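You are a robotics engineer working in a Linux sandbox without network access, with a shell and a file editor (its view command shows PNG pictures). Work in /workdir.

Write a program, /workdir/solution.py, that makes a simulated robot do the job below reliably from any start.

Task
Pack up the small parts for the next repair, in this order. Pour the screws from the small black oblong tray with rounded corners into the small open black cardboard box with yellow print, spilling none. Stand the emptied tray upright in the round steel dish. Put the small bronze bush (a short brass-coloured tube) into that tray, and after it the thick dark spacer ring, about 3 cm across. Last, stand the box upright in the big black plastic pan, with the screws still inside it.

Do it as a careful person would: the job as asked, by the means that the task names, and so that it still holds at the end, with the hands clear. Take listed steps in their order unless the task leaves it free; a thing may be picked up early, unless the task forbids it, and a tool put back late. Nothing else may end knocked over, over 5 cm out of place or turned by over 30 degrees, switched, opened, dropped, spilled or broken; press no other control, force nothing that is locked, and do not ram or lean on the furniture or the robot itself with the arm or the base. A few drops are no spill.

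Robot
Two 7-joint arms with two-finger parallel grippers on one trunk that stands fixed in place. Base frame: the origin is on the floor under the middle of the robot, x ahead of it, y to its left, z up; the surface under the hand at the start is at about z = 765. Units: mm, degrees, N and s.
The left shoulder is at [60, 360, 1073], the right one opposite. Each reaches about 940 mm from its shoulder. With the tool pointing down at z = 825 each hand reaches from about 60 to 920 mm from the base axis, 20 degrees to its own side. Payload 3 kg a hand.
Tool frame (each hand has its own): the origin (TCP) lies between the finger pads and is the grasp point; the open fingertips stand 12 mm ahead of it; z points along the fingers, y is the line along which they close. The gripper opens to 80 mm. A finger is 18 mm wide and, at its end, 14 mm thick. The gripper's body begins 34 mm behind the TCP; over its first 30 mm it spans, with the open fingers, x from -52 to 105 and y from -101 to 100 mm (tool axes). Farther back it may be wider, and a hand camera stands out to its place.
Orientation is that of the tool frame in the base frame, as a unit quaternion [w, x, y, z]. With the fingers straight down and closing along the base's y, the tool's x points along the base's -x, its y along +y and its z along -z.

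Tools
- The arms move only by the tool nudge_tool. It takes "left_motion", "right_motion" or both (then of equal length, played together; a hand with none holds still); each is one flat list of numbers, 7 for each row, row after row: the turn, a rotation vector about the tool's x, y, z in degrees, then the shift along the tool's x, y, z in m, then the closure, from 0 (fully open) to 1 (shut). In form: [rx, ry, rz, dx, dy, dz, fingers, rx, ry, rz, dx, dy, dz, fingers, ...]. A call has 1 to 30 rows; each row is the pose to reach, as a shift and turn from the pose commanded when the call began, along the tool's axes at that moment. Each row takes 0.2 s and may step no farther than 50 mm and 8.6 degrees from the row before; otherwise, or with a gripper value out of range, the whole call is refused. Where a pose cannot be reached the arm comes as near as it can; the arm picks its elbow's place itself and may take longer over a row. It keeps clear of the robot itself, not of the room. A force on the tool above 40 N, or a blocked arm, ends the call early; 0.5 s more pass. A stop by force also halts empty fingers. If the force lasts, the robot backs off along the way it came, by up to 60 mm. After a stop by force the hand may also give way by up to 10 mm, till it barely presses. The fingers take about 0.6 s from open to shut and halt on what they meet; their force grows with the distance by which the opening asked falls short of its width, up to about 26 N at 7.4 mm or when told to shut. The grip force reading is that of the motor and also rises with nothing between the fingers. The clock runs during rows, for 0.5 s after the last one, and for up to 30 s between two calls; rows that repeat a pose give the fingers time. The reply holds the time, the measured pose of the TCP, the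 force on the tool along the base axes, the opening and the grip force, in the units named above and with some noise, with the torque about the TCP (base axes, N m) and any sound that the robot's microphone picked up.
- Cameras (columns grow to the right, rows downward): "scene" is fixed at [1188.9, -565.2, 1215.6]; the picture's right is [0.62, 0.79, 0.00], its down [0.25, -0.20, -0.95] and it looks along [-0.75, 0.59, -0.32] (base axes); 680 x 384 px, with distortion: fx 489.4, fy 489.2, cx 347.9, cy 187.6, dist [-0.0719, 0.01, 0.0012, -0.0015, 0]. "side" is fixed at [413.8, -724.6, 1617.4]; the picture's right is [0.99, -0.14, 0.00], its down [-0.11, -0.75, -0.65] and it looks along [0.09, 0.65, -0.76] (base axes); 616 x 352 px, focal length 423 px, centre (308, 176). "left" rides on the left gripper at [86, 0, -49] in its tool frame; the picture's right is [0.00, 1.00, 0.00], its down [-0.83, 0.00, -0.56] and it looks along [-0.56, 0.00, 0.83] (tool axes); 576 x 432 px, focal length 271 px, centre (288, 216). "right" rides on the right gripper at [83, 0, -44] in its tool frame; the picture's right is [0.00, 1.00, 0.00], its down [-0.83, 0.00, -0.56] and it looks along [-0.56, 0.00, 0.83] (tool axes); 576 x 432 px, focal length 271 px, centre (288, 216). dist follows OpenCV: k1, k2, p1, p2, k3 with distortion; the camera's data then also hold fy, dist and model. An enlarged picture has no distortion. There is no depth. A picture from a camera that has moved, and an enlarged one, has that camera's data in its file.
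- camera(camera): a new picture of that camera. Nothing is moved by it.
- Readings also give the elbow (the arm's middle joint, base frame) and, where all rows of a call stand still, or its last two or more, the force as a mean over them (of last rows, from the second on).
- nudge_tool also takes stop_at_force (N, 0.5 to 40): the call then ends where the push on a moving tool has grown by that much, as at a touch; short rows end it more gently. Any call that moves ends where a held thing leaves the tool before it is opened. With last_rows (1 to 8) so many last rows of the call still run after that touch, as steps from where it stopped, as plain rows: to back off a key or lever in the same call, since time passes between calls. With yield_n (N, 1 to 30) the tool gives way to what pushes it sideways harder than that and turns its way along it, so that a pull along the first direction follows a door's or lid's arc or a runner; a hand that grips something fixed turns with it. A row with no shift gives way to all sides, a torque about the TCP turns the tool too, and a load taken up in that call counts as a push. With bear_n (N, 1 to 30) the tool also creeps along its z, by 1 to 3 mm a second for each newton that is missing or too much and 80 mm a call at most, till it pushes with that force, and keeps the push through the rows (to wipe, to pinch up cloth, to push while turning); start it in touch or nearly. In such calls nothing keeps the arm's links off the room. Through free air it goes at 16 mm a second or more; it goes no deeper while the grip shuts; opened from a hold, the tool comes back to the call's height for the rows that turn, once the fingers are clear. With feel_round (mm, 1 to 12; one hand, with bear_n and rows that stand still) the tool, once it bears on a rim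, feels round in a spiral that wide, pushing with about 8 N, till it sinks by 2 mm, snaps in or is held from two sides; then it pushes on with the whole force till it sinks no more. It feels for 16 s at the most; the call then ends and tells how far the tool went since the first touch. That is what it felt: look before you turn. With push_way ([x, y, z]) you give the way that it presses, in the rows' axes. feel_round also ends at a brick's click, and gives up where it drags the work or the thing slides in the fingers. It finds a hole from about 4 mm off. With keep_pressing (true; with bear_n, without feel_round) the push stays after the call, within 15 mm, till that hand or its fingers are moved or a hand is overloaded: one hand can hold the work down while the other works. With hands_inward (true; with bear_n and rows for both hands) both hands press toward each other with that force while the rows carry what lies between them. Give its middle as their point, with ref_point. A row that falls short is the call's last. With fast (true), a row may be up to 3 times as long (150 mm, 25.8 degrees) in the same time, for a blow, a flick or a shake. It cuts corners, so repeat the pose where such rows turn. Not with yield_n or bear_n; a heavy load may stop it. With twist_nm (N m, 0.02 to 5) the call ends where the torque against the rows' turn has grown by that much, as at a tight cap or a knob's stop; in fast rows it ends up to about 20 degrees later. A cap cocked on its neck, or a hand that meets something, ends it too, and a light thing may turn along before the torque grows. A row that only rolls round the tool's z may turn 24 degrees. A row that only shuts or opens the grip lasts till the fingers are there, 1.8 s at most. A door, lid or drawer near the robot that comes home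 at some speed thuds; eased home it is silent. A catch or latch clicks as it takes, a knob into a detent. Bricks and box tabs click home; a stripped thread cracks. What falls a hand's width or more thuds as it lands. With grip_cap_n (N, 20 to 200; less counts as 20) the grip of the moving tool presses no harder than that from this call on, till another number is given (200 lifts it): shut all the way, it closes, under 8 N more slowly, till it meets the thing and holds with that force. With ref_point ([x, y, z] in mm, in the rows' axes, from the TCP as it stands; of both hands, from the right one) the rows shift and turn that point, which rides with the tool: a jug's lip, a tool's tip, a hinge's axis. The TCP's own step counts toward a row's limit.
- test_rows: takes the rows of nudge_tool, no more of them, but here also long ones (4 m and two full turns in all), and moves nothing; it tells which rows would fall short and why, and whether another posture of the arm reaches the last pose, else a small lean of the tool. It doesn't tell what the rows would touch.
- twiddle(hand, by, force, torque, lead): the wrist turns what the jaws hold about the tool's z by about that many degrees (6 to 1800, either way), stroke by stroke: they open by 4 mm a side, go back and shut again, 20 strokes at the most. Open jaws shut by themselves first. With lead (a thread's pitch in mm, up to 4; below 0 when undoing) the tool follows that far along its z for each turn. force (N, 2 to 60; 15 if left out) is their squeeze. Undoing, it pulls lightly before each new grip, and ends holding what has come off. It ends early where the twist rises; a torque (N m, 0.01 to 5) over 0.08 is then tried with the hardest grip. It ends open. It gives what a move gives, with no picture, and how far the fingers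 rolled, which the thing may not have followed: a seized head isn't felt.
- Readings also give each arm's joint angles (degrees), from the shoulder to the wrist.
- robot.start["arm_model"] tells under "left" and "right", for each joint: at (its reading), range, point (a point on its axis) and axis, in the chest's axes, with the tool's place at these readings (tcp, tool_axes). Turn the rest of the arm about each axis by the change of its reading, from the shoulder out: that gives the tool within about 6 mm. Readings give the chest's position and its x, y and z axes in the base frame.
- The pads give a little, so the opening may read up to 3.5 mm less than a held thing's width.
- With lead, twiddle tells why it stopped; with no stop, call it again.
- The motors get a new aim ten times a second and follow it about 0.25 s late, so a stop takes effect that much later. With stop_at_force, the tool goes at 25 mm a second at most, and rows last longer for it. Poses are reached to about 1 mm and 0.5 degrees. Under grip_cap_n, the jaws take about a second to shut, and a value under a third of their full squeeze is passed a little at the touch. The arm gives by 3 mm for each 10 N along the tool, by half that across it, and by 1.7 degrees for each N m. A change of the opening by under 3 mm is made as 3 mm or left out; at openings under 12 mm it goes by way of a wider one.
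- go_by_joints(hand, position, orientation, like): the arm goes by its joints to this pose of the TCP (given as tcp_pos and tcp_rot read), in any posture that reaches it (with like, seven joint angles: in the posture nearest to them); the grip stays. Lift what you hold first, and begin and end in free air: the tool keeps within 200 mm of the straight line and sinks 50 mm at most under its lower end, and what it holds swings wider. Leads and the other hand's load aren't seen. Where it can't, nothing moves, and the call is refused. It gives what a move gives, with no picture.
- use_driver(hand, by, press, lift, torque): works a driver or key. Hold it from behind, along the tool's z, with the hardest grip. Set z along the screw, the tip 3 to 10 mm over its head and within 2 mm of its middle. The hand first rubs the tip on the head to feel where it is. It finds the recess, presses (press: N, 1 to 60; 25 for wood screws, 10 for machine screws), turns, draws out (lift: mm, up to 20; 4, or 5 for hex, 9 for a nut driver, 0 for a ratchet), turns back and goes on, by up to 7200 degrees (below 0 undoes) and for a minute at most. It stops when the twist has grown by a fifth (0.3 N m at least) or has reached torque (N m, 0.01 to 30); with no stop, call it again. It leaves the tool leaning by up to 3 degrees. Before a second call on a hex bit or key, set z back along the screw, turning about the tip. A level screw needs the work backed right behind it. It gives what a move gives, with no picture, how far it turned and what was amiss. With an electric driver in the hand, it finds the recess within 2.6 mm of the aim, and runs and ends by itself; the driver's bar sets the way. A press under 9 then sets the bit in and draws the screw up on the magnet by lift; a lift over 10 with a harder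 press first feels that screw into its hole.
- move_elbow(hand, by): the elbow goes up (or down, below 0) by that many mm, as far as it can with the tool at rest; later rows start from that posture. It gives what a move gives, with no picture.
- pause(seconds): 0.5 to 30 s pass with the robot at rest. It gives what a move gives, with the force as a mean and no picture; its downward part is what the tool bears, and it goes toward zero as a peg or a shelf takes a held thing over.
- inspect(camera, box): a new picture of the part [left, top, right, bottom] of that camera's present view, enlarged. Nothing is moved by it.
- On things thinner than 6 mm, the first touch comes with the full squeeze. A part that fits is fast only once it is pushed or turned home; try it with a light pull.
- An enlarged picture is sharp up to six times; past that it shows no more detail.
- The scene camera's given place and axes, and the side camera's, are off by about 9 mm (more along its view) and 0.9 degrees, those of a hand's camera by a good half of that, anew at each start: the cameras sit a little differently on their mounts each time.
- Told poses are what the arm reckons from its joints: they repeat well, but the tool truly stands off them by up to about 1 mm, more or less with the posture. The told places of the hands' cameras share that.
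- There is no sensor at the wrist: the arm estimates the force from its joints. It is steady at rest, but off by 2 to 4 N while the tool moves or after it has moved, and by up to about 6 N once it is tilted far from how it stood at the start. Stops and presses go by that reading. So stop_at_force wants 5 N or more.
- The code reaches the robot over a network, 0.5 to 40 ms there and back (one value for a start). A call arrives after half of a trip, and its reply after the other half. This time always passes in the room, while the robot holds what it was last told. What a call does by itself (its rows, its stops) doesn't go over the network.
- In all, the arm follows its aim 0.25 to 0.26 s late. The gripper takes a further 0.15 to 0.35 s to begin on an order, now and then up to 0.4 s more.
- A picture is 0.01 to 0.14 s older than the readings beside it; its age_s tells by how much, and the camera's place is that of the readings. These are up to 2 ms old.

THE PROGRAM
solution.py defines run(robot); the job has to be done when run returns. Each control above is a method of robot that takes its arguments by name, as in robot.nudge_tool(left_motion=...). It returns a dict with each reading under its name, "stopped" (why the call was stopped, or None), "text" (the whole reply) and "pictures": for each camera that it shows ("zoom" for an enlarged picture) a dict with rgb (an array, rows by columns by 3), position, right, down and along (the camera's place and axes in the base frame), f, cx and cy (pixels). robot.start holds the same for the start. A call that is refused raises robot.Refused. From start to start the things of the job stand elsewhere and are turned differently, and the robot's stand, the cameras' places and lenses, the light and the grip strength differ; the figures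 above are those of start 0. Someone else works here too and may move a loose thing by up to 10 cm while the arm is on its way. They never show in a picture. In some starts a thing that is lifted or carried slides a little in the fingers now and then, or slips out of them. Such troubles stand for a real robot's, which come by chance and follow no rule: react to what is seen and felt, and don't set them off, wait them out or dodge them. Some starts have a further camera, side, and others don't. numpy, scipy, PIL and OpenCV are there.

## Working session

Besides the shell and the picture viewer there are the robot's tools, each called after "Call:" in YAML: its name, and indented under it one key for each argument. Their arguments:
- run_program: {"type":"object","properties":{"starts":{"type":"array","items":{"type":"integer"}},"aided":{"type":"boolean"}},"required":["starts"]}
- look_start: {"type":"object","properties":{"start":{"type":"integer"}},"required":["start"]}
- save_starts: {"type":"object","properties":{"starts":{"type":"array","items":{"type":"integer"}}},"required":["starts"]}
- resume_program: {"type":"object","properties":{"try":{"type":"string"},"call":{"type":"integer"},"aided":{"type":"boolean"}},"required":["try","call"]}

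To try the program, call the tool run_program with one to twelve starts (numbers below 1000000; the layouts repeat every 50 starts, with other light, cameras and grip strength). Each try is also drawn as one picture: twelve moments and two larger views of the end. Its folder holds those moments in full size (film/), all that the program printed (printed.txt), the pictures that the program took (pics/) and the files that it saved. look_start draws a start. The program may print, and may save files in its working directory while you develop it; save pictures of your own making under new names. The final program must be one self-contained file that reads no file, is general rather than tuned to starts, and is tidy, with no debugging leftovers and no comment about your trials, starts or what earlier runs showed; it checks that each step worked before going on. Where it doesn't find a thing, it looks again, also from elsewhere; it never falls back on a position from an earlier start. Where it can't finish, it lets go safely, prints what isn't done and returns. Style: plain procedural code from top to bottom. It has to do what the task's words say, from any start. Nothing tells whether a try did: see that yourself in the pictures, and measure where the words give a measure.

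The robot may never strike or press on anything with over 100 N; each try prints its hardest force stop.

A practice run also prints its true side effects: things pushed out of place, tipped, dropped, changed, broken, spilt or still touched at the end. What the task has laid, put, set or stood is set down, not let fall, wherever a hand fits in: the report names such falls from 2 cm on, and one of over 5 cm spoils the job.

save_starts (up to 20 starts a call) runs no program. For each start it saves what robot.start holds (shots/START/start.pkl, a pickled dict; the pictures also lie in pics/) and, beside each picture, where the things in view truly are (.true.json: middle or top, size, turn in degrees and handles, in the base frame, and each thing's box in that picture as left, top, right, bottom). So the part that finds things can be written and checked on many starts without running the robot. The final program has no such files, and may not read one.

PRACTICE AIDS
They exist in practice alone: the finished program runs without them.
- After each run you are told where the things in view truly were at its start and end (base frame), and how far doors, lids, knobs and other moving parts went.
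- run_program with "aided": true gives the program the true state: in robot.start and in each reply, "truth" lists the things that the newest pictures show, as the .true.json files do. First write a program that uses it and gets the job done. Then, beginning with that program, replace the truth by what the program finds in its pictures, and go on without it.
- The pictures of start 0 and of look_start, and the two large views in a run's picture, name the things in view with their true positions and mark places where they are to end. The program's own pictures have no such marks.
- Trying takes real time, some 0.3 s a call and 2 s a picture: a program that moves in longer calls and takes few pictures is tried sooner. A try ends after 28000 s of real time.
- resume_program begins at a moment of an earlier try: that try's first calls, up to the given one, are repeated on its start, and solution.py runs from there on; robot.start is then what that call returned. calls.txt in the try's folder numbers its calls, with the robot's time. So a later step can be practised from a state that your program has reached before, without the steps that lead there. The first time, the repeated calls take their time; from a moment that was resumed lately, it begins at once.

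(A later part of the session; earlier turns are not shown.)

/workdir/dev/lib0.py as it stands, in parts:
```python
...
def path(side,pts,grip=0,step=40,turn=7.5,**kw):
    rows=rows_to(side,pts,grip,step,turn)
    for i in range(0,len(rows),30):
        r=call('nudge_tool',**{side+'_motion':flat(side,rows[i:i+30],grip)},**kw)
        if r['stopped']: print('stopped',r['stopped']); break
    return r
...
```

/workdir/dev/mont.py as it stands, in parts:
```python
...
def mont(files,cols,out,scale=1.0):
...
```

Call:
run_program:
  starts: [100,101,102,103,104,105,106,107,108,109,110,111]

```text
start 100: the program ran to its end; ended at 277 s after 156 calls; force stops 0; side effects: none; picture: runs/024_start100/film.png
truly, at the start (base frame, mm): screw tray middle [850.0, 124.0, 776.0], turned -28.0 degrees; box of wood screws middle [341.0, 22.0, 786.0], turned 1.0 degrees; steel parts dish middle [365.0, 174.0, 781.0], turned 0.0 degrees; bronze bush middle [248.0, 171.0, 769.0], turned -121.0 degrees; spacer ring middle [343.0, 337.0, 766.0], turned -99.0 degrees; drain pan middle [333.0, -271.0, 789.0], turned 67.0 degrees; compressor shaft middle [576.0, 354.0, 878.0], turned to -0.0 degrees (shut 0.0, open 360.0); compressor middle [580.0, 361.0, 820.0], turned -90.0 degrees; screwdriver middle [670.0, -51.0, 778.0], turned 17.0 degrees; long nose pliers middle [695.0, -91.0, 770.0], turned 14.0 degrees; long nose pliers handle middle [682.0, -78.0, 770.0], turned to 0.0 degrees (shut 0.0, open 32.0); cold chisel middle [629.0, 283.0, 770.0], turned 1.0 degrees; club hammer middle [669.0, -144.0, 780.0], turned 6.0 degrees; socket wrench middle [534.0, 250.0, 768.0], turned 4.0 degrees; short socket middle [715.0, 261.0, 776.0], turned 5.0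 degrees; 8 mm spanner middle [661.0, 224.0, 767.0], turned 147.0 degrees
truly, at the end (base frame, mm): screw tray middle [365.0, 172.0, 785.0], turned 120.0 degrees; box of wood screws middle [335.0, -269.0, 790.0], turned -113.0 degrees; screw middle [343.0, -268.0, 770.0], turned 171.0 degrees; screw middle [346.0, -311.0, 774.0], turned 23.0 degrees; screw middle [328.0, -261.0, 770.0], turned -180.0 degrees; screw middle [353.0, -286.0, 770.0], turned 0.0 degrees; steel parts dish middle [365.0, 174.0, 781.0], turned 0.0 degrees; bronze bush middle [349.0, 203.0, 787.0], turned -116.0 degrees; spacer ring middle [369.0, 164.0, 784.0], turned -129.0 degrees; drain pan middle [333.0, -271.0, 789.0], turned 67.0 degrees
truly, parts that move: compressor shaft turns from 0 (shut) to 360 (open) degrees: -0 at the start, -0 to -0 on the way, -0 at the end; long nose pliers handle turns from 0 (shut) to 32 (open) degrees: 0 at the start, 0 to 0 on the way, 0 at the end; puller left jaw turns from -8 (shut) to 30 (open) degrees: -0 at the start, -0 to 0.5 on the way, 0.5 at the end; puller tip slides from -50 (shut) to 20 (open) mm: -0 at the start, -0 to -0 on the way, 0 at the end; puller screw turns from 0 (shut) to 360 (open) degrees: -0 at the start, -0 to -0 on the way, 0 at the end; puller right jaw turns from -8 (shut) to 30 (open) degrees: -0 at the start, -0 to -0 on the way, 0 at the end; pulley bearing turns from 0 (shut) to 360 (open) degrees: -0 at the start, -0 to -0 on the way, -0 at the end; straight circlip pliers handle turns from 0 (shut) to 32 (open) degrees: 0 at the start, 0 to 0 on the way, 0 at the end
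The job is done.

start 101: the program ran to its end; ended at 317 s after 175 calls; force stops 0; side effects: none; picture: runs/024_start101/film.png
truly, at the start (base frame, mm): screw tray middle [900.0, 74.0, 776.0], turned -28.0 degrees; box of wood screws middle [415.0, -93.0, 786.0], turned -37.0 degrees; screw middle [875.0, 92.0, 772.0], turned 76.0 degrees; screw middle [908.0, 80.0, 772.0], turned 146.0 degrees; steel parts dish middle [330.0, 154.0, 781.0], turned 33.0 degrees; bronze bush middle [269.0, -29.0, 769.0], turned 63.0 degrees; spacer ring middle [378.0, 474.0, 766.0], turned -35.0 degrees; drain pan middle [461.0, -406.0, 789.0], turned -45.0 degrees; compressor shaft middle [626.0, 304.0, 878.0], turned to -0.0 degrees (shut 0.0, open 360.0); compressor middle [630.0, 311.0, 820.0], turned -90.0 degrees; socket wrench middle [584.0, 200.0, 768.0], turned 4.0 degrees; hook pick middle [647.0, 169.0, 769.0], turned -32.0 degrees; cold chisel middle [679.0, 233.0, 770.0], turned 1.0 degrees; screwdriver middle [720.0, -101.0, 778.0], turned 17.0 degrees; 8 mm spanner middle [711.0, 174.0, 767.0], turned 147.0 degrees; extension bar middle [664.0, 44.0, 770.0], turned -164.0 degrees
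truly, at the end (base frame, mm): screw tray middle [329.0, 152.0, 785.0], turned -161.0 degrees; box of wood screws middle [459.0, -404.0, 790.0], turned -45.0 degrees; steel parts dish middle [330.0, 154.0, 781.0], turned 33.0 degrees; bronze bush middle [361.0, 164.0, 787.0], turned 76.0 degrees; spacer ring middle [320.0, 148.0, 784.0], turned -146.0 degrees; drain pan middle [461.0, -406.0, 789.0], turned -45.0 degrees
truly, parts that move: compressor shaft turns from 0 (shut) to 360 (open) degrees: -0 at the start, -0 to -0 on the way, -0 at the end; puller left jaw turns from -8 (shut) to 30 (open) degrees: -0 at the start, -0 to 0.2 on the way, 0.2 at the end; long nose pliers handle turns from 0 (shut) to 32 (open) degrees: 0 at the start, 0 to 0 on the way, 0 at the end; pulley bearing turns from 0 (shut) to 360 (open) degrees: -0 at the start, -0 to -0 on the way, -0 at the end; puller right jaw turns from -8 (shut) to 30 (open) degrees: -0 at the start, -0 to 0.3 on the way, 0.3 at the end; puller tip slides from -50 (shut) to 20 (open) mm: -0 at the start, -0 to -0 on the way, -0 at the end; puller screw turns from 0 (shut) to 360 (open) degrees: -0 at the start, -0 to -0 on the way, -0 at the end; straight circlip pliers handle turns from 0 (shut) to 32 (open) degrees: 0 at the start, 0 to 0 on the way, 0 at the end
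Trouble: the tray has slipped out of the fingers.
The job is done.

start 102: the program ran to its end; ended at 310 s after 176 calls; force stops 0; side effects: none; picture: runs/024_start102/film.png
truly, at the start (base frame, mm): screw tray middle [850.0, 74.0, 776.0], turned -28.0 degrees; box of wood screws middle [251.0, -52.0, 786.0], turned 7.0 degrees; screw middle [838.0, 72.0, 772.0], turned -4.0 degrees; screw middle [874.0, 59.0, 772.0], turned 46.0 degrees; steel parts dish middle [374.0, 113.0, 781.0], turned -179.0 degrees; bronze bush middle [391.0, -184.0, 769.0], turned -46.0 degrees; spacer ring middle [248.0, 114.0, 766.0], turned -70.0 degrees; drain pan middle [320.0, -346.0, 789.0], turned -153.0 degrees; compressor shaft middle [576.0, 304.0, 878.0], turned to -0.0 degrees (shut 0.0, open 360.0); compressor middle [580.0, 311.0, 820.0], turned -90.0 degrees; club hammer middle [669.0, -194.0, 780.0], turned 6.0 degrees; long nose pliers middle [695.0, -141.0, 770.0], turned 14.0 degrees; screwdriver middle [670.0, -101.0, 778.0], turned 17.0 degrees; short socket middle [715.0, 211.0, 776.0], turned 5.0 degrees; cold chisel middle [629.0, 233.0, 770.0], turned 1.0 degrees; long nose pliers handle middle [682.0, -128.0, 770.0], turned to 0.0 degrees (shut 0.0, open 32.0)
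truly, at the end (base frame, mm): screw tray middle [374.0, 114.0, 785.0], turned 80.0 degrees; box of wood screws middle [317.0, -347.0, 790.0], turned 27.0 degrees; screw middle [321.0, -340.0, 770.0], turned -24.0 degrees; screw middle [315.0, -321.0, 770.0], turned 127.0 degrees; screw middle [296.0, -353.0, 770.0], turned 162.0 degrees; screw middle [300.0, -326.0, 774.0], turned 51.0 degrees; steel parts dish middle [374.0, 113.0, 781.0], turned -179.0 degrees; bronze bush middle [380.0, 149.0, 787.0], turned 24.0 degrees; spacer ring middle [372.0, 105.0, 784.0], turned -80.0 degrees; drain pan middle [320.0, -346.0, 789.0], turned -153.0 degrees
truly, parts that move: compressor shaft turns from 0 (shut) to 360 (open) degrees: -0 at the start, -0 to -0 on the way, -0 at the end; long nose pliers handle turns from 0 (shut) to 32 (open) degrees: 0 at the start, 0 to 0 on the way, 0 at the end; puller left jaw turns from -8 (shut) to 30 (open) degrees: -0 at the start, -0 to 0.4 on the way, 0.4 at the end; puller tip slides from -50 (shut) to 20 (open) mm: -0 at the start, -0 to -0 on the way, -0 at the end; puller screw turns from 0 (shut) to 360 (open) degrees: -0 at the start, -0 to -0 on the way, -0 at the end; puller right jaw turns from -8 (shut) to 30 (open) degrees: -0 at the start, -0 to -0 on the way, 0 at the end; pulley bearing turns from 0 (shut) to 360 (open) degrees: -0 at the start, -0 to -0 on the way, -0 at the end; straight circlip pliers handle turns from 0 (shut) to 32 (open) degrees: 0 at the start, 0 to 0 on the way, 0 at the end
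The job is done.

start 103: the program ran to its end; ended at 281 s after 153 calls; force stops 0; side effects: none; picture: runs/024_start103/film.png
truly, at the start (base frame, mm): screw tray middle [900.0, -26.0, 776.0], turned -28.0 degrees; box of wood screws middle [496.0, -105.0, 786.0], turned -78.0 degrees; screw middle [875.0, -8.0, 772.0], turned 76.0 degrees; screw middle [908.0, -20.0, 772.0], turned 146.0 degrees; screw middle [924.0, -41.0, 772.0], turned 46.0 degrees; steel parts dish middle [345.0, 96.0, 781.0], turned 68.0 degrees; bronze bush middle [368.0, -121.0, 769.0], turned -65.0 degrees; spacer ring middle [404.0, 237.0, 766.0], turned 158.0 degrees; drain pan middle [326.0, -361.0, 789.0], turned 94.0 degrees; compressor shaft middle [626.0, 204.0, 878.0], turned to -0.0 degrees (shut 0.0, open 360.0); compressor middle [630.0, 211.0, 820.0], turned -90.0 degrees; socket wrench middle [584.0, 100.0, 768.0], turned 4.0 degrees; cold chisel middle [679.0, 134.0, 770.0], turned 1.0 degrees; hook pick middle [647.0, 69.0, 769.0], turned -32.0 degrees; screwdriver middle [720.0, -201.0, 778.0], turned 17.0 degrees; 8 mm spanner middle [711.0, 74.0, 767.0], turned 147.0 degrees
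truly, at the end (base frame, mm): screw tray middle [346.0, 96.0, 785.0], turned 60.0 degrees; box of wood screws middle [326.0, -364.0, 790.0], turned 94.0 degrees; screw middle [320.0, -377.0, 770.0], turned -72.0 degrees; screw middle [301.0, -375.0, 770.0], turned -118.0 degrees; screw middle [324.0, -375.0, 773.0], turned -159.0 degrees; screw middle [306.0, -362.0, 770.0], turned 134.0 degrees; steel parts dish middle [345.0, 96.0, 781.0], turned 68.0 degrees; bronze bush middle [329.0, 65.0, 787.0], turned -109.0 degrees; spacer ring middle [350.0, 104.0, 784.0], turned -152.0 degrees; drain pan middle [326.0, -361.0, 789.0], turned 94.0 degrees
truly, parts that move: compressor shaft turns from 0 (shut) to 360 (open) degrees: -0 at the start, -0 to -0 on the way, -0 at the end; long nose pliers handle turns from 0 (shut) to 32 (open) degrees: 0 at the start, 0 to 0 on the way, 0 at the end; puller tip slides from -50 (shut) to 20 (open) mm: -0 at the start, -0 to -0 on the way, 0 at the end; puller right jaw turns from -8 (shut) to 30 (open) degrees: -0 at the start, -0 to 0.4 on the way, 0.4 at the end; puller left jaw turns from -8 (shut) to 30 (open) degrees: -0 at the start, -0 to 0.1 on the way, 0.1 at the end; puller screw turns from 0 (shut) to 360 (open) degrees: -0 at the start, -0 to -0 on the way, 0 at the end
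The job is done.

start 104: the program ran to its end; ended at 267 s after 153 calls; force stops 0; side effects: none; picture: runs/024_start104/film.png
truly, at the start (base frame, mm): screw tray middle [850.0, 24.0, 776.0], turned -28.0 degrees; box of wood screws middle [424.0, -97.0, 786.0], turned -180.0 degrees; screw middle [838.0, 22.0, 772.0], turned -4.0 degrees; screw middle [874.0, 9.0, 772.0], turned 46.0 degrees; steel parts dish middle [360.0, 100.0, 781.0], turned -90.0 degrees; bronze bush middle [332.0, -89.0, 769.0], turned -131.0 degrees; spacer ring middle [419.0, 410.0, 766.0], turned 136.0 degrees; drain pan middle [350.0, -407.0, 789.0], turned 14.0 degrees; compressor shaft middle [576.0, 254.0, 878.0], turned to -0.0 degrees (shut 0.0, open 360.0); compressor middle [580.0, 261.0, 820.0], turned -90.0 degrees; screwdriver middle [670.0, -151.0, 778.0], turned 17.0 degrees; long nose pliers middle [695.0, -191.0, 770.0], turned 14.0 degrees; long nose pliers handle middle [682.0, -178.0, 770.0], turned to 0.0 degrees (shut 0.0, open 32.0); socket wrench middle [534.0, 150.0, 768.0], turned 4.0 degrees; cold chisel middle [629.0, 183.0, 770.0], turned 1.0 degrees; club hammer middle [669.0, -244.0, 780.0], turned 6.0 degrees
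truly, at the end (base frame, mm): screw tray middle [359.0, 101.0, 785.0], turned -59.0 degrees; box of wood screws middle [370.0, -402.0, 790.0], turned -166.0 degrees; steel parts dish middle [360.0, 100.0, 781.0], turned -90.0 degrees; bronze bush middle [377.0, 71.0, 787.0], turned -116.0 degrees; spacer ring middle [356.0, 109.0, 784.0], turned 146.0 degrees; drain pan middle [350.0, -407.0, 789.0], turned 14.0 degrees
truly, parts that move: compressor shaft turns from 0 (shut) to 360 (open) degrees: -0 at the start, -0 to -0 on the way, -0 at the end; long nose pliers handle turns from 0 (shut) to 32 (open) degrees: 0 at the start, 0 to 0 on the way, 0 at the end; puller left jaw turns from -8 (shut) to 30 (open) degrees: -0 at the start, -0 to 0.2 on the way, 0.1 at the end; straight circlip pliers handle turns from 0 (shut) to 32 (open) degrees: 0 at the start, 0 to 0 on the way, 0 at the end; puller tip slides from -50 (shut) to 20 (open) mm: -0 at the start, -0 to -0 on the way, 0 at the end; puller right jaw turns from -8 (shut) to 30 (open) degrees: -0 at the start, -0 to -0 on the way, -0 at the end; puller screw turns from 0 (shut) to 360 (open) degrees: -0 at the start, -0 to -0 on the way, 0 at the end
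The job is done.

start 105: the program ran to its end; ended at 309 s after 173 calls; force stops 0; side effects: none; picture: runs/024_start105/film.png
truly, at the start (base frame, mm): screw tray middle [900.0, 74.0, 776.0], turned -28.0 degrees; box of wood screws middle [412.0, -12.0, 786.0], turned 88.0 degrees; steel parts dish middle [337.0, 204.0, 781.0], turned -177.0 degrees; bronze bush middle [401.0, -174.0, 769.0], turned -13.0 degrees; spacer ring middle [328.0, 333.0, 766.0], turned 161.0 degrees; drain pan middle [445.0, -390.0, 789.0], turned -150.0 degrees; compressor shaft middle [626.0, 304.0, 878.0], turned to -0.0 degrees (shut 0.0, open 360.0); compressor middle [630.0, 311.0, 820.0], turned -90.0 degrees; cold chisel middle [679.0, 233.0, 770.0], turned 1.0 degrees; socket wrench middle [584.0, 200.0, 768.0], turned 4.0 degrees; hook pick middle [647.0, 169.0, 769.0], turned -32.0 degrees; 8 mm spanner middle [711.0, 174.0, 767.0], turned 147.0 degrees; short socket middle [765.0, 211.0, 776.0], turned 5.0 degrees; clutch plate middle [794.0, 336.0, 775.0], turned -80.0 degrees; wire scrap middle [595.0, 84.0, 766.0], turned -82.0 degrees; circlip middle [802.0, 203.0, 766.0], turned -150.0 degrees
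truly, at the end (base frame, mm): screw tray middle [337.0, 204.0, 785.0], turned 120.0 degrees; box of wood screws middle [446.0, -389.0, 790.0], turned 30.0 degrees; screw middle [426.0, -394.0, 770.0], turned -92.0 degrees; screw middle [418.0, -373.0, 770.0], turned 44.0 degrees; screw middle [429.0, -374.0, 770.0], turned 85.0 degrees; screw middle [440.0, -382.0, 770.0], turned -130.0 degrees; steel parts dish middle [337.0, 204.0, 781.0], turned -177.0 degrees; bronze bush middle [355.0, 174.0, 787.0], turned -49.0 degrees; spacer ring middle [333.0, 214.0, 784.0], turned 131.0 degrees; drain pan middle [445.0, -390.0, 789.0], turned -150.0 degrees
truly, parts that move: compressor shaft turns from 0 (shut) to 360 (open) degrees: -0 at the start, -0 to -0 on the way, -0 at the end; puller left jaw turns from -8 (shut) to 30 (open) degrees: -0 at the start, -0 to 0.2 on the way, 0.2 at the end; puller tip slides from -50 (shut) to 20 (open) mm: -0 at the start, -0 to -0 on the way, 0 at the end; long nose pliers handle turns from 0 (shut) to 32 (open) degrees: 0 at the start, 0 to 0 on the way, 0 at the end; pulley bearing turns from 0 (shut) to 360 (open) degrees: -0 at the start, -0 to -0 on the way, -0 at the end; puller right jaw turns from -8 (shut) to 30 (open) degrees: -0 at the start, -0 to -0 on the way, 0 at the end; puller screw turns from 0 (shut) to 360 (open) degrees: -0 at the start, -0 to -0 on the way, 0 at the end; straight circlip pliers handle turns from 0 (shut) to 32 (open) degrees: 0 at the start, 0 to 0 on the way, 0 at the end
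The job is done.

start 106: the program ran to its end; ended at 277 s after 153 calls; force stops 0; side effects: none; picture: runs/024_start106/film.png
truly, at the start (base frame, mm): screw tray middle [900.0, 74.0, 776.0], turned -28.0 degrees; box of wood screws middle [483.0, -30.0, 786.0], turned -16.0 degrees; screw middle [875.0, 92.0, 772.0], turned 76.0 degrees; screw middle [908.0, 80.0, 772.0], turned 146.0 degrees; steel parts dish middle [397.0, 129.0, 781.0], turned 11.0 degrees; bronze bush middle [400.0, 260.0, 769.0], turned 107.0 degrees; spacer ring middle [481.0, 334.0, 766.0], turned 90.0 degrees; drain pan middle [318.0, -234.0, 789.0], turned 93.0 degrees; compressor shaft middle [626.0, 304.0, 878.0], turned to -0.0 degrees (shut 0.0, open 360.0); screwdriver middle [720.0, -101.0, 778.0], turned 17.0 degrees; long nose pliers middle [745.0, -141.0, 770.0], turned 14.0 degrees; long nose pliers handle middle [732.0, -128.0, 770.0], turned to 0.0 degrees (shut 0.0, open 32.0); compressor middle [630.0, 311.0, 820.0], turned -90.0 degrees; club hammer middle [719.0, -194.0, 780.0], turned 6.0 degrees; socket wrench middle [584.0, 200.0, 768.0], turned 4.0 degrees; deep socket middle [692.0, 5.0, 773.0], turned -129.0 degrees
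truly, at the end (base frame, mm): screw tray middle [399.0, 130.0, 785.0], turned 80.0 degrees; box of wood screws middle [316.0, -231.0, 790.0], turned -87.0 degrees; screw middle [342.0, -242.0, 770.0], turned -46.0 degrees; screw middle [339.0, -259.0, 770.0], turned 132.0 degrees; screw middle [320.0, -221.0, 770.0], turned -23.0 degrees; screw middle [338.0, -248.0, 770.0], turned 135.0 degrees; steel parts dish middle [397.0, 129.0, 781.0], turned 11.0 degrees; bronze bush middle [405.0, 164.0, 787.0], turned 158.0 degrees; spacer ring middle [397.0, 122.0, 784.0], turned 40.0 degrees; drain pan middle [318.0, -234.0, 789.0], turned 93.0 degrees
truly, parts that move: compressor shaft turns from 0 (shut) to 360 (open) degrees: -0 at the start, -0 to -0 on the way, -0 at the end; long nose pliers handle turns from 0 (shut) to 32 (open) degrees: 0 at the start, 0 to 0 on the way, 0 at the end; puller left jaw turns from -8 (shut) to 30 (open) degrees: -0 at the start, -0 to -0 on the way, 0 at the end; pulley bearing turns from 0 (shut) to 360 (open) degrees: -0 at the start, -0 to -0 on the way, -0 at the end; puller right jaw turns from -8 (shut) to 30 (open) degrees: -0 at the start, -0 to -0 on the way, -0 at the end; puller tip slides from -50 (shut) to 20 (open) mm: -0 at the start, -0 to -0 on the way, -0 at the end; puller screw turns from 0 (shut) to 360 (open) degrees: -0 at the start, -0 to -0 on the way, -0 at the end; straight circlip pliers handle turns from 0 (shut) to 32 (open) degrees: 0 at the start, 0 to 0 on the way, 0 at the end
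The job is done.

start 107: the program ran to its end; ended at 286 s after 157 calls; force stops 0; side effects: none; picture: runs/024_start107/film.png
truly, at the start (base frame, mm): screw tray middle [850.0, 24.0, 776.0], turned -28.0 degrees; box of wood screws middle [383.0, -37.0, 786.0], turned 62.0 degrees; screw middle [838.0, 22.0, 772.0], turned -4.0 degrees; screw middle [874.0, 9.0, 772.0], turned 46.0 degrees; steel parts dish middle [276.0, 186.0, 781.0], turned 94.0 degrees; bronze bush middle [220.0, -179.0, 769.0], turned 94.0 degrees; spacer ring middle [442.0, 411.0, 766.0], turned -67.0 degrees; drain pan middle [344.0, -411.0, 789.0], turned 99.0 degrees; compressor shaft middle [576.0, 254.0, 878.0], turned to -0.0 degrees (shut 0.0, open 360.0); compressor middle [580.0, 261.0, 820.0], turned -90.0 degrees; screwdriver middle [670.0, -151.0, 778.0], turned 17.0 degrees; cold chisel middle [629.0, 184.0, 770.0], turned 1.0 degrees; long nose pliers handle middle [682.0, -178.0, 770.0], turned to 0.0 degrees (shut 0.0, open 32.0); socket wrench middle [534.0, 150.0, 768.0], turned 4.0 degrees; long nose pliers middle [695.0, -191.0, 770.0], turned 14.0 degrees; deep socket middle [642.0, -44.0, 773.0], turned -129.0 degrees
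truly, at the end (base frame, mm): screw tray middle [272.0, 185.0, 785.0], turned 0.0 degrees; box of wood screws middle [344.0, -411.0, 790.0], turned -81.0 degrees; screw middle [355.0, -429.0, 770.0], turned -118.0 degrees; screw middle [330.0, -375.0, 770.0], turned 174.0 degrees; screw middle [339.0, -428.0, 770.0], turned -164.0 degrees; screw middle [319.0, -410.0, 770.0], turned 166.0 degrees; steel parts dish middle [276.0, 186.0, 781.0], turned 94.0 degrees; bronze bush middle [307.0, 184.0, 787.0], turned 43.0 degrees; spacer ring middle [262.0, 184.0, 784.0], turned -122.0 degrees; drain pan middle [344.0, -411.0, 789.0], turned 99.0 degrees
truly, parts that move: compressor shaft turns from 0 (shut) to 360 (open) degrees: -0 at the start, -0 to -0 on the way, -0 at the end; long nose pliers handle turns from 0 (shut) to 32 (open) degrees: 0 at the start, 0 to 0 on the way, 0 at the end; puller left jaw turns from -8 (shut) to 30 (open) degrees: -0 at the start, -0 to 0.1 on the way, 0.1 at the end; straight circlip pliers handle turns from 0 (shut) to 32 (open) degrees: 0 at the start, 0 to 0 on the way, 0 at the end; puller tip slides from -50 (shut) to 20 (open) mm: -0 at the start, -0 to -0 on the way, 0 at the end; puller right jaw turns from -8 (shut) to 30 (open) degrees: -0 at the start, -0 to -0 on the way, 0 at the end; puller screw turns from 0 (shut) to 360 (open) degrees: -0 at the start, -0 to -0 on the way, 0 at the end
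The job is done.

start 108: the program ran to its end; ended at 314 s after 174 calls; force stops 0; side effects: none; picture: runs/024_start108/film.png
truly, at the start (base frame, mm): screw tray middle [900.0, 74.0, 776.0], turned -28.0 degrees; box of wood screws middle [334.0, -89.0, 786.0], turned -42.0 degrees; steel parts dish middle [389.0, 96.0, 781.0], turned -116.0 degrees; bronze bush middle [477.0, -117.0, 769.0], turned -26.0 degrees; spacer ring middle [432.0, 509.0, 766.0], turned -89.0 degrees; drain pan middle [415.0, -390.0, 789.0], turned -99.0 degrees; compressor shaft middle [626.0, 304.0, 878.0], turned to -0.0 degrees (shut 0.0, open 360.0); compressor middle [630.0, 311.0, 820.0], turned -90.0 degrees; screwdriver middle [720.0, -101.0, 778.0], turned 17.0 degrees; socket wrench middle [584.0, 200.0, 768.0], turned 4.0 degrees; cold chisel middle [679.0, 234.0, 770.0], turned 1.0 degrees; hook pick middle [647.0, 169.0, 769.0], turned -32.0 degrees; long nose pliers middle [745.0, -141.0, 770.0], turned 14.0 degrees; long nose pliers handle middle [732.0, -128.0, 770.0], turned to 0.0 degrees (shut 0.0, open 32.0); 8 mm spanner middle [711.0, 174.0, 767.0], turned 147.0 degrees; short socket middle [765.0, 211.0, 776.0], turned 5.0 degrees
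truly, at the end (base frame, mm): screw tray middle [391.0, 95.0, 785.0], turned 119.0 degrees; box of wood screws middle [416.0, -390.0, 790.0], turned -84.0 degrees; screw middle [441.0, -370.0, 770.0], turned -61.0 degrees; screw middle [438.0, -393.0, 770.0], turned -1.0 degrees; screw middle [406.0, -364.0, 770.0], turned 151.0 degrees; screw middle [439.0, -382.0, 770.0], turned 147.0 degrees; steel parts dish middle [389.0, 96.0, 781.0], turned -116.0 degrees; bronze bush middle [376.0, 126.0, 787.0], turned -18.0 degrees; spacer ring middle [395.0, 86.0, 784.0], turned -100.0 degrees; drain pan middle [415.0, -390.0, 789.0], turned -99.0 degrees
truly, parts that move: compressor shaft turns from 0 (shut) to 360 (open) degrees: -0 at the start, -0 to -0 on the way, -0 at the end; long nose pliers handle turns from 0 (shut) to 32 (open) degrees: 0 at the start, 0 to 0 on the way, 0 at the end; puller left jaw turns from -8 (shut) to 30 (open) degrees: -0 at the start, -0 to -0 on the way, -0 at the end; puller tip slides from -50 (shut) to 20 (open) mm: -0 at the start, -0 to -0 on the way, -0 at the end; pulley bearing turns from 0 (shut) to 360 (open) degrees: -0 at the start, -0 to -0 on the way, -0 at the end; puller right jaw turns from -8 (shut) to 30 (open) degrees: -0 at the start, -0 to -0 on the way, -0 at the end; puller screw turns from 0 (shut) to 360 (open) degrees: -0 at the start, -0 to -0 on the way, -0 at the end; straight circlip pliers handle turns from 0 (shut) to 32 (open) degrees: 0 at the start, 0 to 0 on the way, 0 at the end
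The job is done.

start 109: the program ran to its end; ended at 306 s after 174 calls; force stops 0; side effects: none; picture: runs/024_start109/film.png
truly, at the start (base frame, mm): screw tray middle [900.0, 24.0, 776.0], turned -28.0 degrees; box of wood screws middle [510.0, -114.0, 786.0], turned -105.0 degrees; screw middle [888.0, 22.0, 772.0], turned -4.0 degrees; steel parts dish middle [321.0, 159.0, 781.0], turned -90.0 degrees; bronze bush middle [383.0, -107.0, 769.0], turned 119.0 degrees; spacer ring middle [485.0, 365.0, 766.0], turned 31.0 degrees; drain pan middle [361.0, -503.0, 789.0], turned 85.0 degrees; compressor shaft middle [626.0, 254.0, 878.0], turned to -0.0 degrees (shut 0.0, open 360.0); compressor middle [630.0, 261.0, 820.0], turned -90.0 degrees; socket wrench middle [584.0, 150.0, 768.0], turned 4.0 degrees; hook pick middle [647.0, 119.0, 769.0], turned -32.0 degrees; cold chisel middle [679.0, 184.0, 770.0], turned 1.0 degrees; 8 mm spanner middle [711.0, 124.0, 767.0], turned 147.0 degrees; extension bar middle [664.0, -6.0, 770.0], turned -164.0 degrees; screwdriver middle [720.0, -151.0, 778.0], turned 17.0 degrees; short socket middle [765.0, 161.0, 776.0], turned 5.0 degrees
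truly, at the end (base frame, mm): screw tray middle [321.0, 159.0, 785.0], turned 101.0 degrees; box of wood screws middle [361.0, -500.0, 790.0], turned -80.0 degrees; screw middle [364.0, -492.0, 774.0], turned -116.0 degrees; screw middle [369.0, -500.0, 770.0], turned 10.0 degrees; screw middle [382.0, -493.0, 774.0], turned 42.0 degrees; screw middle [389.0, -519.0, 770.0], turned -18.0 degrees; steel parts dish middle [321.0, 159.0, 781.0], turned -90.0 degrees; bronze bush middle [315.0, 193.0, 787.0], turned 171.0 degrees; spacer ring middle [322.0, 150.0, 784.0], turned 22.0 degrees; drain pan middle [361.0, -503.0, 789.0], turned 85.0 degrees
truly, parts that move: compressor shaft turns from 0 (shut) to 360 (open) degrees: -0 at the start, -0 to -0 on the way, -0 at the end; long nose pliers handle turns from 0 (shut) to 32 (open) degrees: 0 at the start, 0 to 0 on the way, 0 at the end; puller tip slides from -50 (shut) to 20 (open) mm: -0 at the start, -0 to -0 on the way, -0 at the end; puller right jaw turns from -8 (shut) to 30 (open) degrees: -0 at the start, -0 to -0 on the way, 0 at the end; puller left jaw turns from -8 (shut) to 30 (open) degrees: -0 at the start, -0 to -0 on the way, 0 at the end; puller screw turns from 0 (shut) to 360 (open) degrees: -0 at the start, -0 to -0 on the way, -0 at the end; straight circlip pliers handle turns from 0 (shut) to 32 (open) degrees: 0 at the start, 0 to 0 on the way, 0 at the end
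The job is done.

start 110: the program ran to its end; ended at 278 s after 156 calls; force stops 0; side effects: none; picture: runs/024_start110/film.png
truly, at the start (base frame, mm): screw tray middle [900.0, 74.0, 776.0], turned -28.0 degrees; box of wood screws middle [411.0, -96.0, 786.0], turned -169.0 degrees; steel parts dish middle [353.0, 155.0, 781.0], turned 52.0 degrees; bronze bush middle [484.0, 110.0, 769.0], turned -103.0 degrees; spacer ring middle [373.0, 488.0, 766.0], turned -152.0 degrees; drain pan middle [386.0, -429.0, 789.0], turned 158.0 degrees; compressor shaft middle [626.0, 304.0, 878.0], turned to -0.0 degrees (shut 0.0, open 360.0); compressor middle [630.0, 311.0, 820.0], turned -90.0 degrees; socket wrench middle [584.0, 200.0, 768.0], turned 4.0 degrees; cold chisel middle [679.0, 233.0, 770.0], turned 1.0 degrees; hook pick middle [647.0, 169.0, 769.0], turned -32.0 degrees; 8 mm spanner middle [711.0, 174.0, 767.0], turned 147.0 degrees; short socket middle [765.0, 211.0, 776.0], turned 5.0 degrees; extension bar middle [664.0, 44.0, 770.0], turned -164.0 degrees; circlip middle [802.0, 203.0, 766.0], turned -150.0 degrees; clutch plate middle [794.0, 336.0, 775.0], turned -80.0 degrees
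truly, at the end (base frame, mm): screw tray middle [355.0, 153.0, 785.0], turned 119.0 degrees; box of wood screws middle [385.0, -428.0, 790.0], turned 158.0 degrees; screw middle [385.0, -417.0, 770.0], turned 64.0 degrees; screw middle [405.0, -416.0, 770.0], turned 31.0 degrees; steel parts dish middle [353.0, 155.0, 781.0], turned 52.0 degrees; bronze bush middle [339.0, 184.0, 787.0], turned -73.0 degrees; spacer ring middle [360.0, 145.0, 784.0], turned -123.0 degrees; drain pan middle [386.0, -429.0, 789.0], turned 158.0 degrees
truly, parts that move: compressor shaft turns from 0 (shut) to 360 (open) degrees: -0 at the start, -0 to -0 on the way, -0 at the end; puller left jaw turns from -8 (shut) to 30 (open) degrees: -0 at the start, -0 to 0.1 on the way, 0.1 at the end; puller tip slides from -50 (shut) to 20 (open) mm: -0 at the start, -0 to -0 on the way, 0 at the end; long nose pliers handle turns from 0 (shut) to 32 (open) degrees: 0 at the start, 0 to 0 on the way, 0 at the end; pulley bearing turns from 0 (shut) to 360 (open) degrees: -0 at the start, -0 to -0 on the way, -0 at the end; puller right jaw turns from -8 (shut) to 30 (open) degrees: -0 at the start, -0 to 0.4 on the way, 0.4 at the end; puller screw turns from 0 (shut) to 360 (open) degrees: -0 at the start, -0 to -0 on the way, 0 at the end; straight circlip pliers handle turns from 0 (shut) to 32 (open) degrees: 0 at the start, 0 to 0 on the way, 0 at the end
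The job is done.

start 111: the program ran to its end; ended at 302 s after 173 calls; force stops 0; side effects: none; picture: runs/024_start111/film.png
truly, at the start (base frame, mm): screw tray middle [900.0, -26.0, 776.0], turned -28.0 degrees; box of wood screws middle [421.0, -147.0, 786.0], turned 42.0 degrees; steel parts dish middle [339.0, 60.0, 781.0], turned 36.0 degrees; bronze bush middle [330.0, -134.0, 769.0], turned -147.0 degrees; spacer ring middle [287.0, 279.0, 766.0], turned -19.0 degrees; drain pan middle [395.0, -425.0, 789.0], turned -21.0 degrees; compressor shaft middle [626.0, 204.0, 878.0], turned to -0.0 degrees (shut 0.0, open 360.0); compressor middle [630.0, 211.0, 820.0], turned -90.0 degrees; socket wrench middle [584.0, 100.0, 768.0], turned 4.0 degrees; cold chisel middle [679.0, 133.0, 770.0], turned 1.0 degrees; hook pick middle [647.0, 69.0, 769.0], turned -32.0 degrees; screwdriver middle [720.0, -201.0, 778.0], turned 17.0 degrees; 8 mm spanner middle [711.0, 74.0, 767.0], turned 147.0 degrees; short socket middle [765.0, 111.0, 776.0], turned 5.0 degrees; long nose pliers handle middle [732.0, -228.0, 770.0], turned to 0.0 degrees (shut 0.0, open 32.0); long nose pliers middle [745.0, -241.0, 770.0], turned 14.0 degrees
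truly, at the end (base frame, mm): screw tray middle [337.0, 57.0, 785.0], turned 59.0 degrees; box of wood screws middle [392.0, -425.0, 790.0], turned -21.0 degrees; screw middle [408.0, -404.0, 770.0], turned -3.0 degrees; screw middle [386.0, -411.0, 770.0], turned 72.0 degrees; screw middle [394.0, -423.0, 770.0], turned -147.0 degrees; steel parts dish middle [339.0, 60.0, 781.0], turned 36.0 degrees; bronze bush middle [354.0, 87.0, 787.0], turned -132.0 degrees; spacer ring middle [332.0, 49.0, 784.0], turned -30.0 degrees; drain pan middle [395.0, -425.0, 789.0], turned -21.0 degrees
truly, parts that move: compressor shaft turns from 0 (shut) to 360 (open) degrees: -0 at the start, -0 to -0 on the way, -0 at the end; long nose pliers handle turns from 0 (shut) to 32 (open) degrees: 0 at the start, 0 to 0 on the way, 0 at the end; puller tip slides from -50 (shut) to 20 (open) mm: -0 at the start, -0 to -0 on the way, -0 at the end; puller right jaw turns from -8 (shut) to 30 (open) degrees: -0 at the start, -0 to -0 on the way, -0 at the end; puller left jaw turns from -8 (shut) to 30 (open) degrees: -0 at the start, -0 to 0.2 on the way, 0.2 at the end; puller screw turns from 0 (shut) to 360 (open) degrees: -0 at the start, -0 to -0 on the way, -0 at the end; straight circlip pliers handle turns from 0 (shut) to 32 (open) degrees: 0 at the start, 0 to 0 on the way, 0 at the end; second case latch turns from 0 (shut) to 100 (open) degrees: -0 at the start, -0 to -0 on the way, -0 at the end
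The job is done.
```

```bash
cd /workdir && cp solution.py solution_v1.py; ls runs/024_start101/ runs/024_start101/pics | head -30; ls runs/024_start101/pics | tail -4; cat runs/024_start101/pics/$(ls runs/024_start101/pics | grep json | tail -1); grep -n "left the tool" runs/024_start101/calls.txt | head; tail -3 runs/024_start101/calls.txt | cut -c1-200
```

```text
runs/024_start101/:
calls.txt
film
film.png
pics
printed.txt
solution.py

runs/024_start101/pics:
000_left.json
000_left.png
000_right.json
000_right.png
000_scene.json
000_scene.png
000_side.json
000_side.png
003_left.json
003_left.png
006_left.json
006_left.png
008_left.json
008_left.png
010_left.json
010_left.png
013_left.json
013_left.png
015_left.json
015_left.png
017_left.json
193_right.json
193_right.png
201_right.json
201_right.png
{"position": [421.4, -365.6, 957.7], "right": [0.7097, 0.7045, 0.0031], "down": [0.6951, -0.7009, 0.1601], "along": [0.115, -0.1115, -0.9871], "f": 270.9, "cx": 288.0, "cy": 216.0, "age_s": 0.022}173 313.2 s camera
174 315.4 s nudge_tool
175 317.1 s go_by_joints
```

View /workdir/runs/024_start101/film.png

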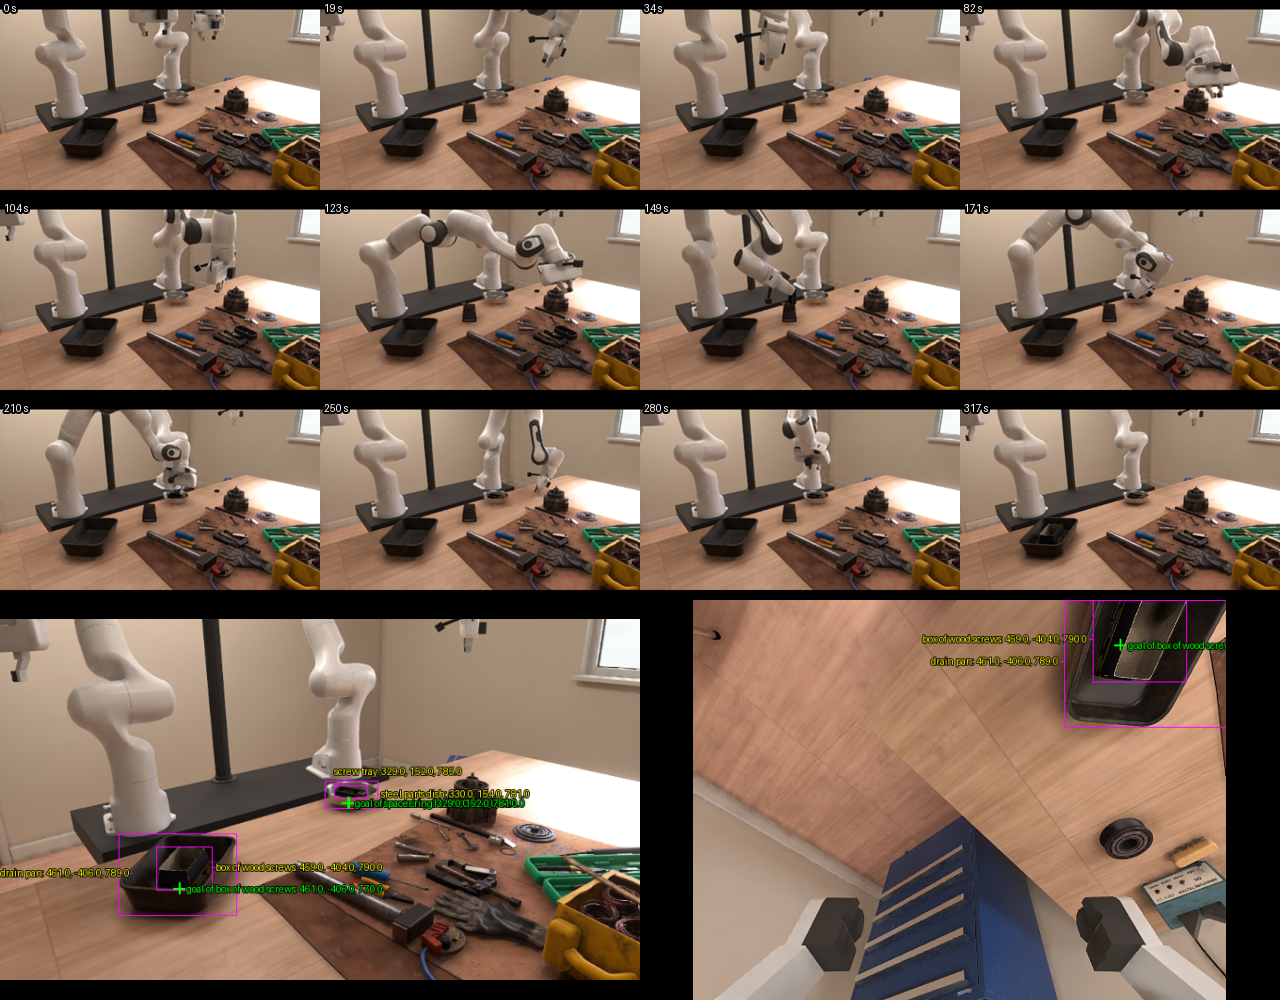

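```bash
cd /workdir && cat > dev/lastpics.py <<'E'
import sys,glob,cv2,numpy as np
sys.path.insert(0,'dev'); from mont import mont
ims=[]
for d in sorted(glob.glob('runs/%s_start*'%sys.argv[1])):
    f=sorted(x for x in glob.glob(d+'/pics/*.png'))[-1]
    im=cv2.imread(f)[150:400,168:408].astype(np.float32)
    im=np.uint8(255*np.clip(im/160,0,1)**.6); im=cv2.resize(im,None,fx=1.4,fy=1.4,interpolation=cv2.INTER_CUBIC)
    cv2.putText(im,d.split('start')[1],(5,20),0,.7,(0,255,255),2); ims.append(im)
mont(ims,4,'/tmp/a.png')
E
python dev/lastpics.py 024
```

```text
(no output)
```

View /tmp/a.png

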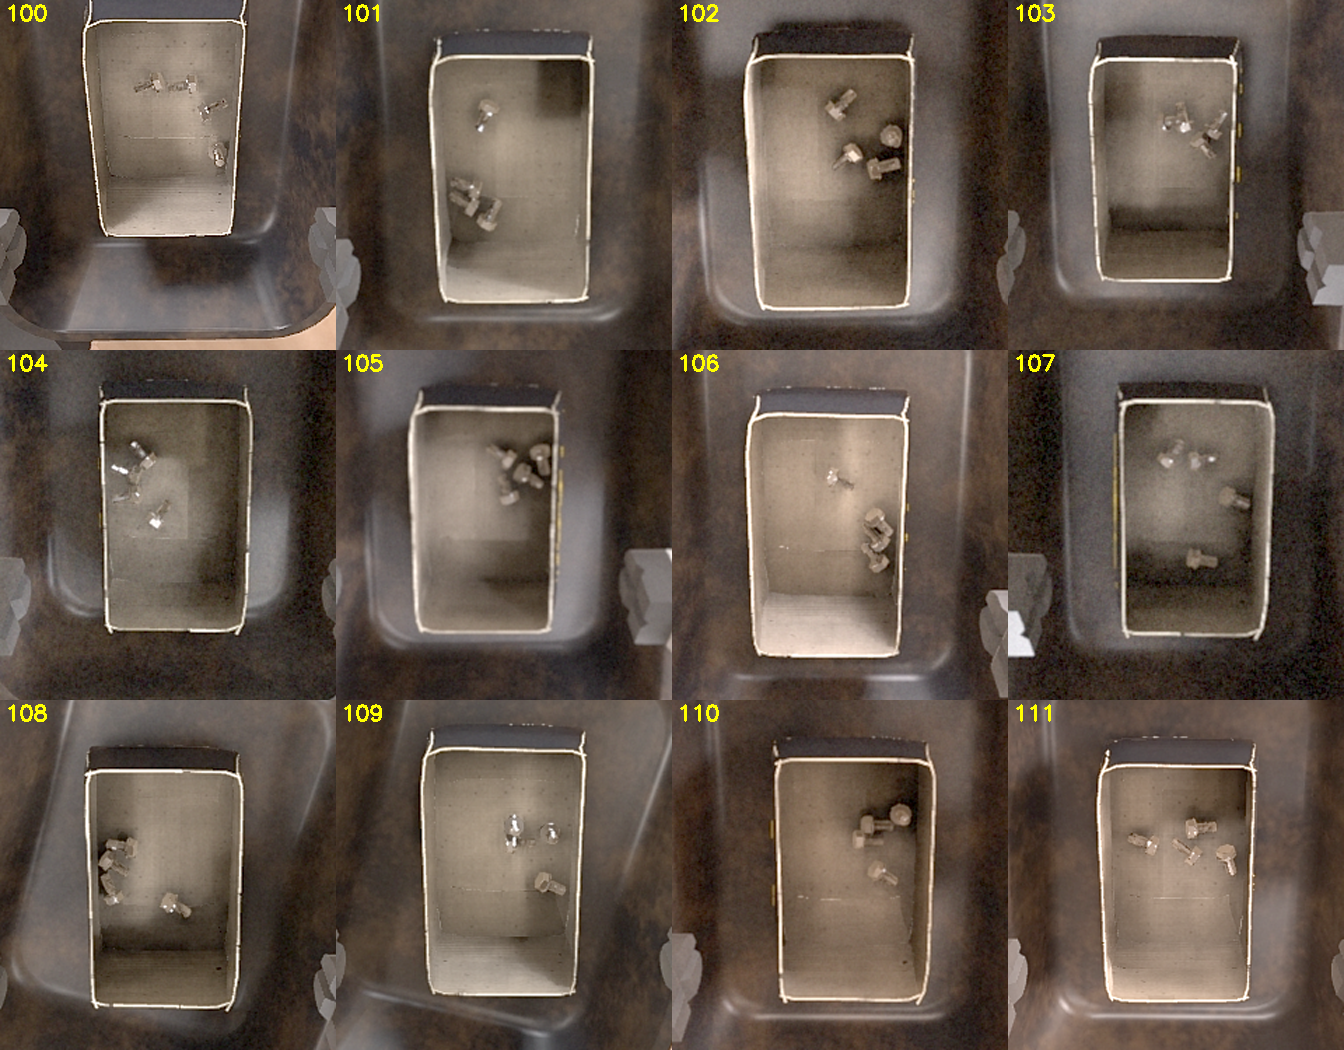

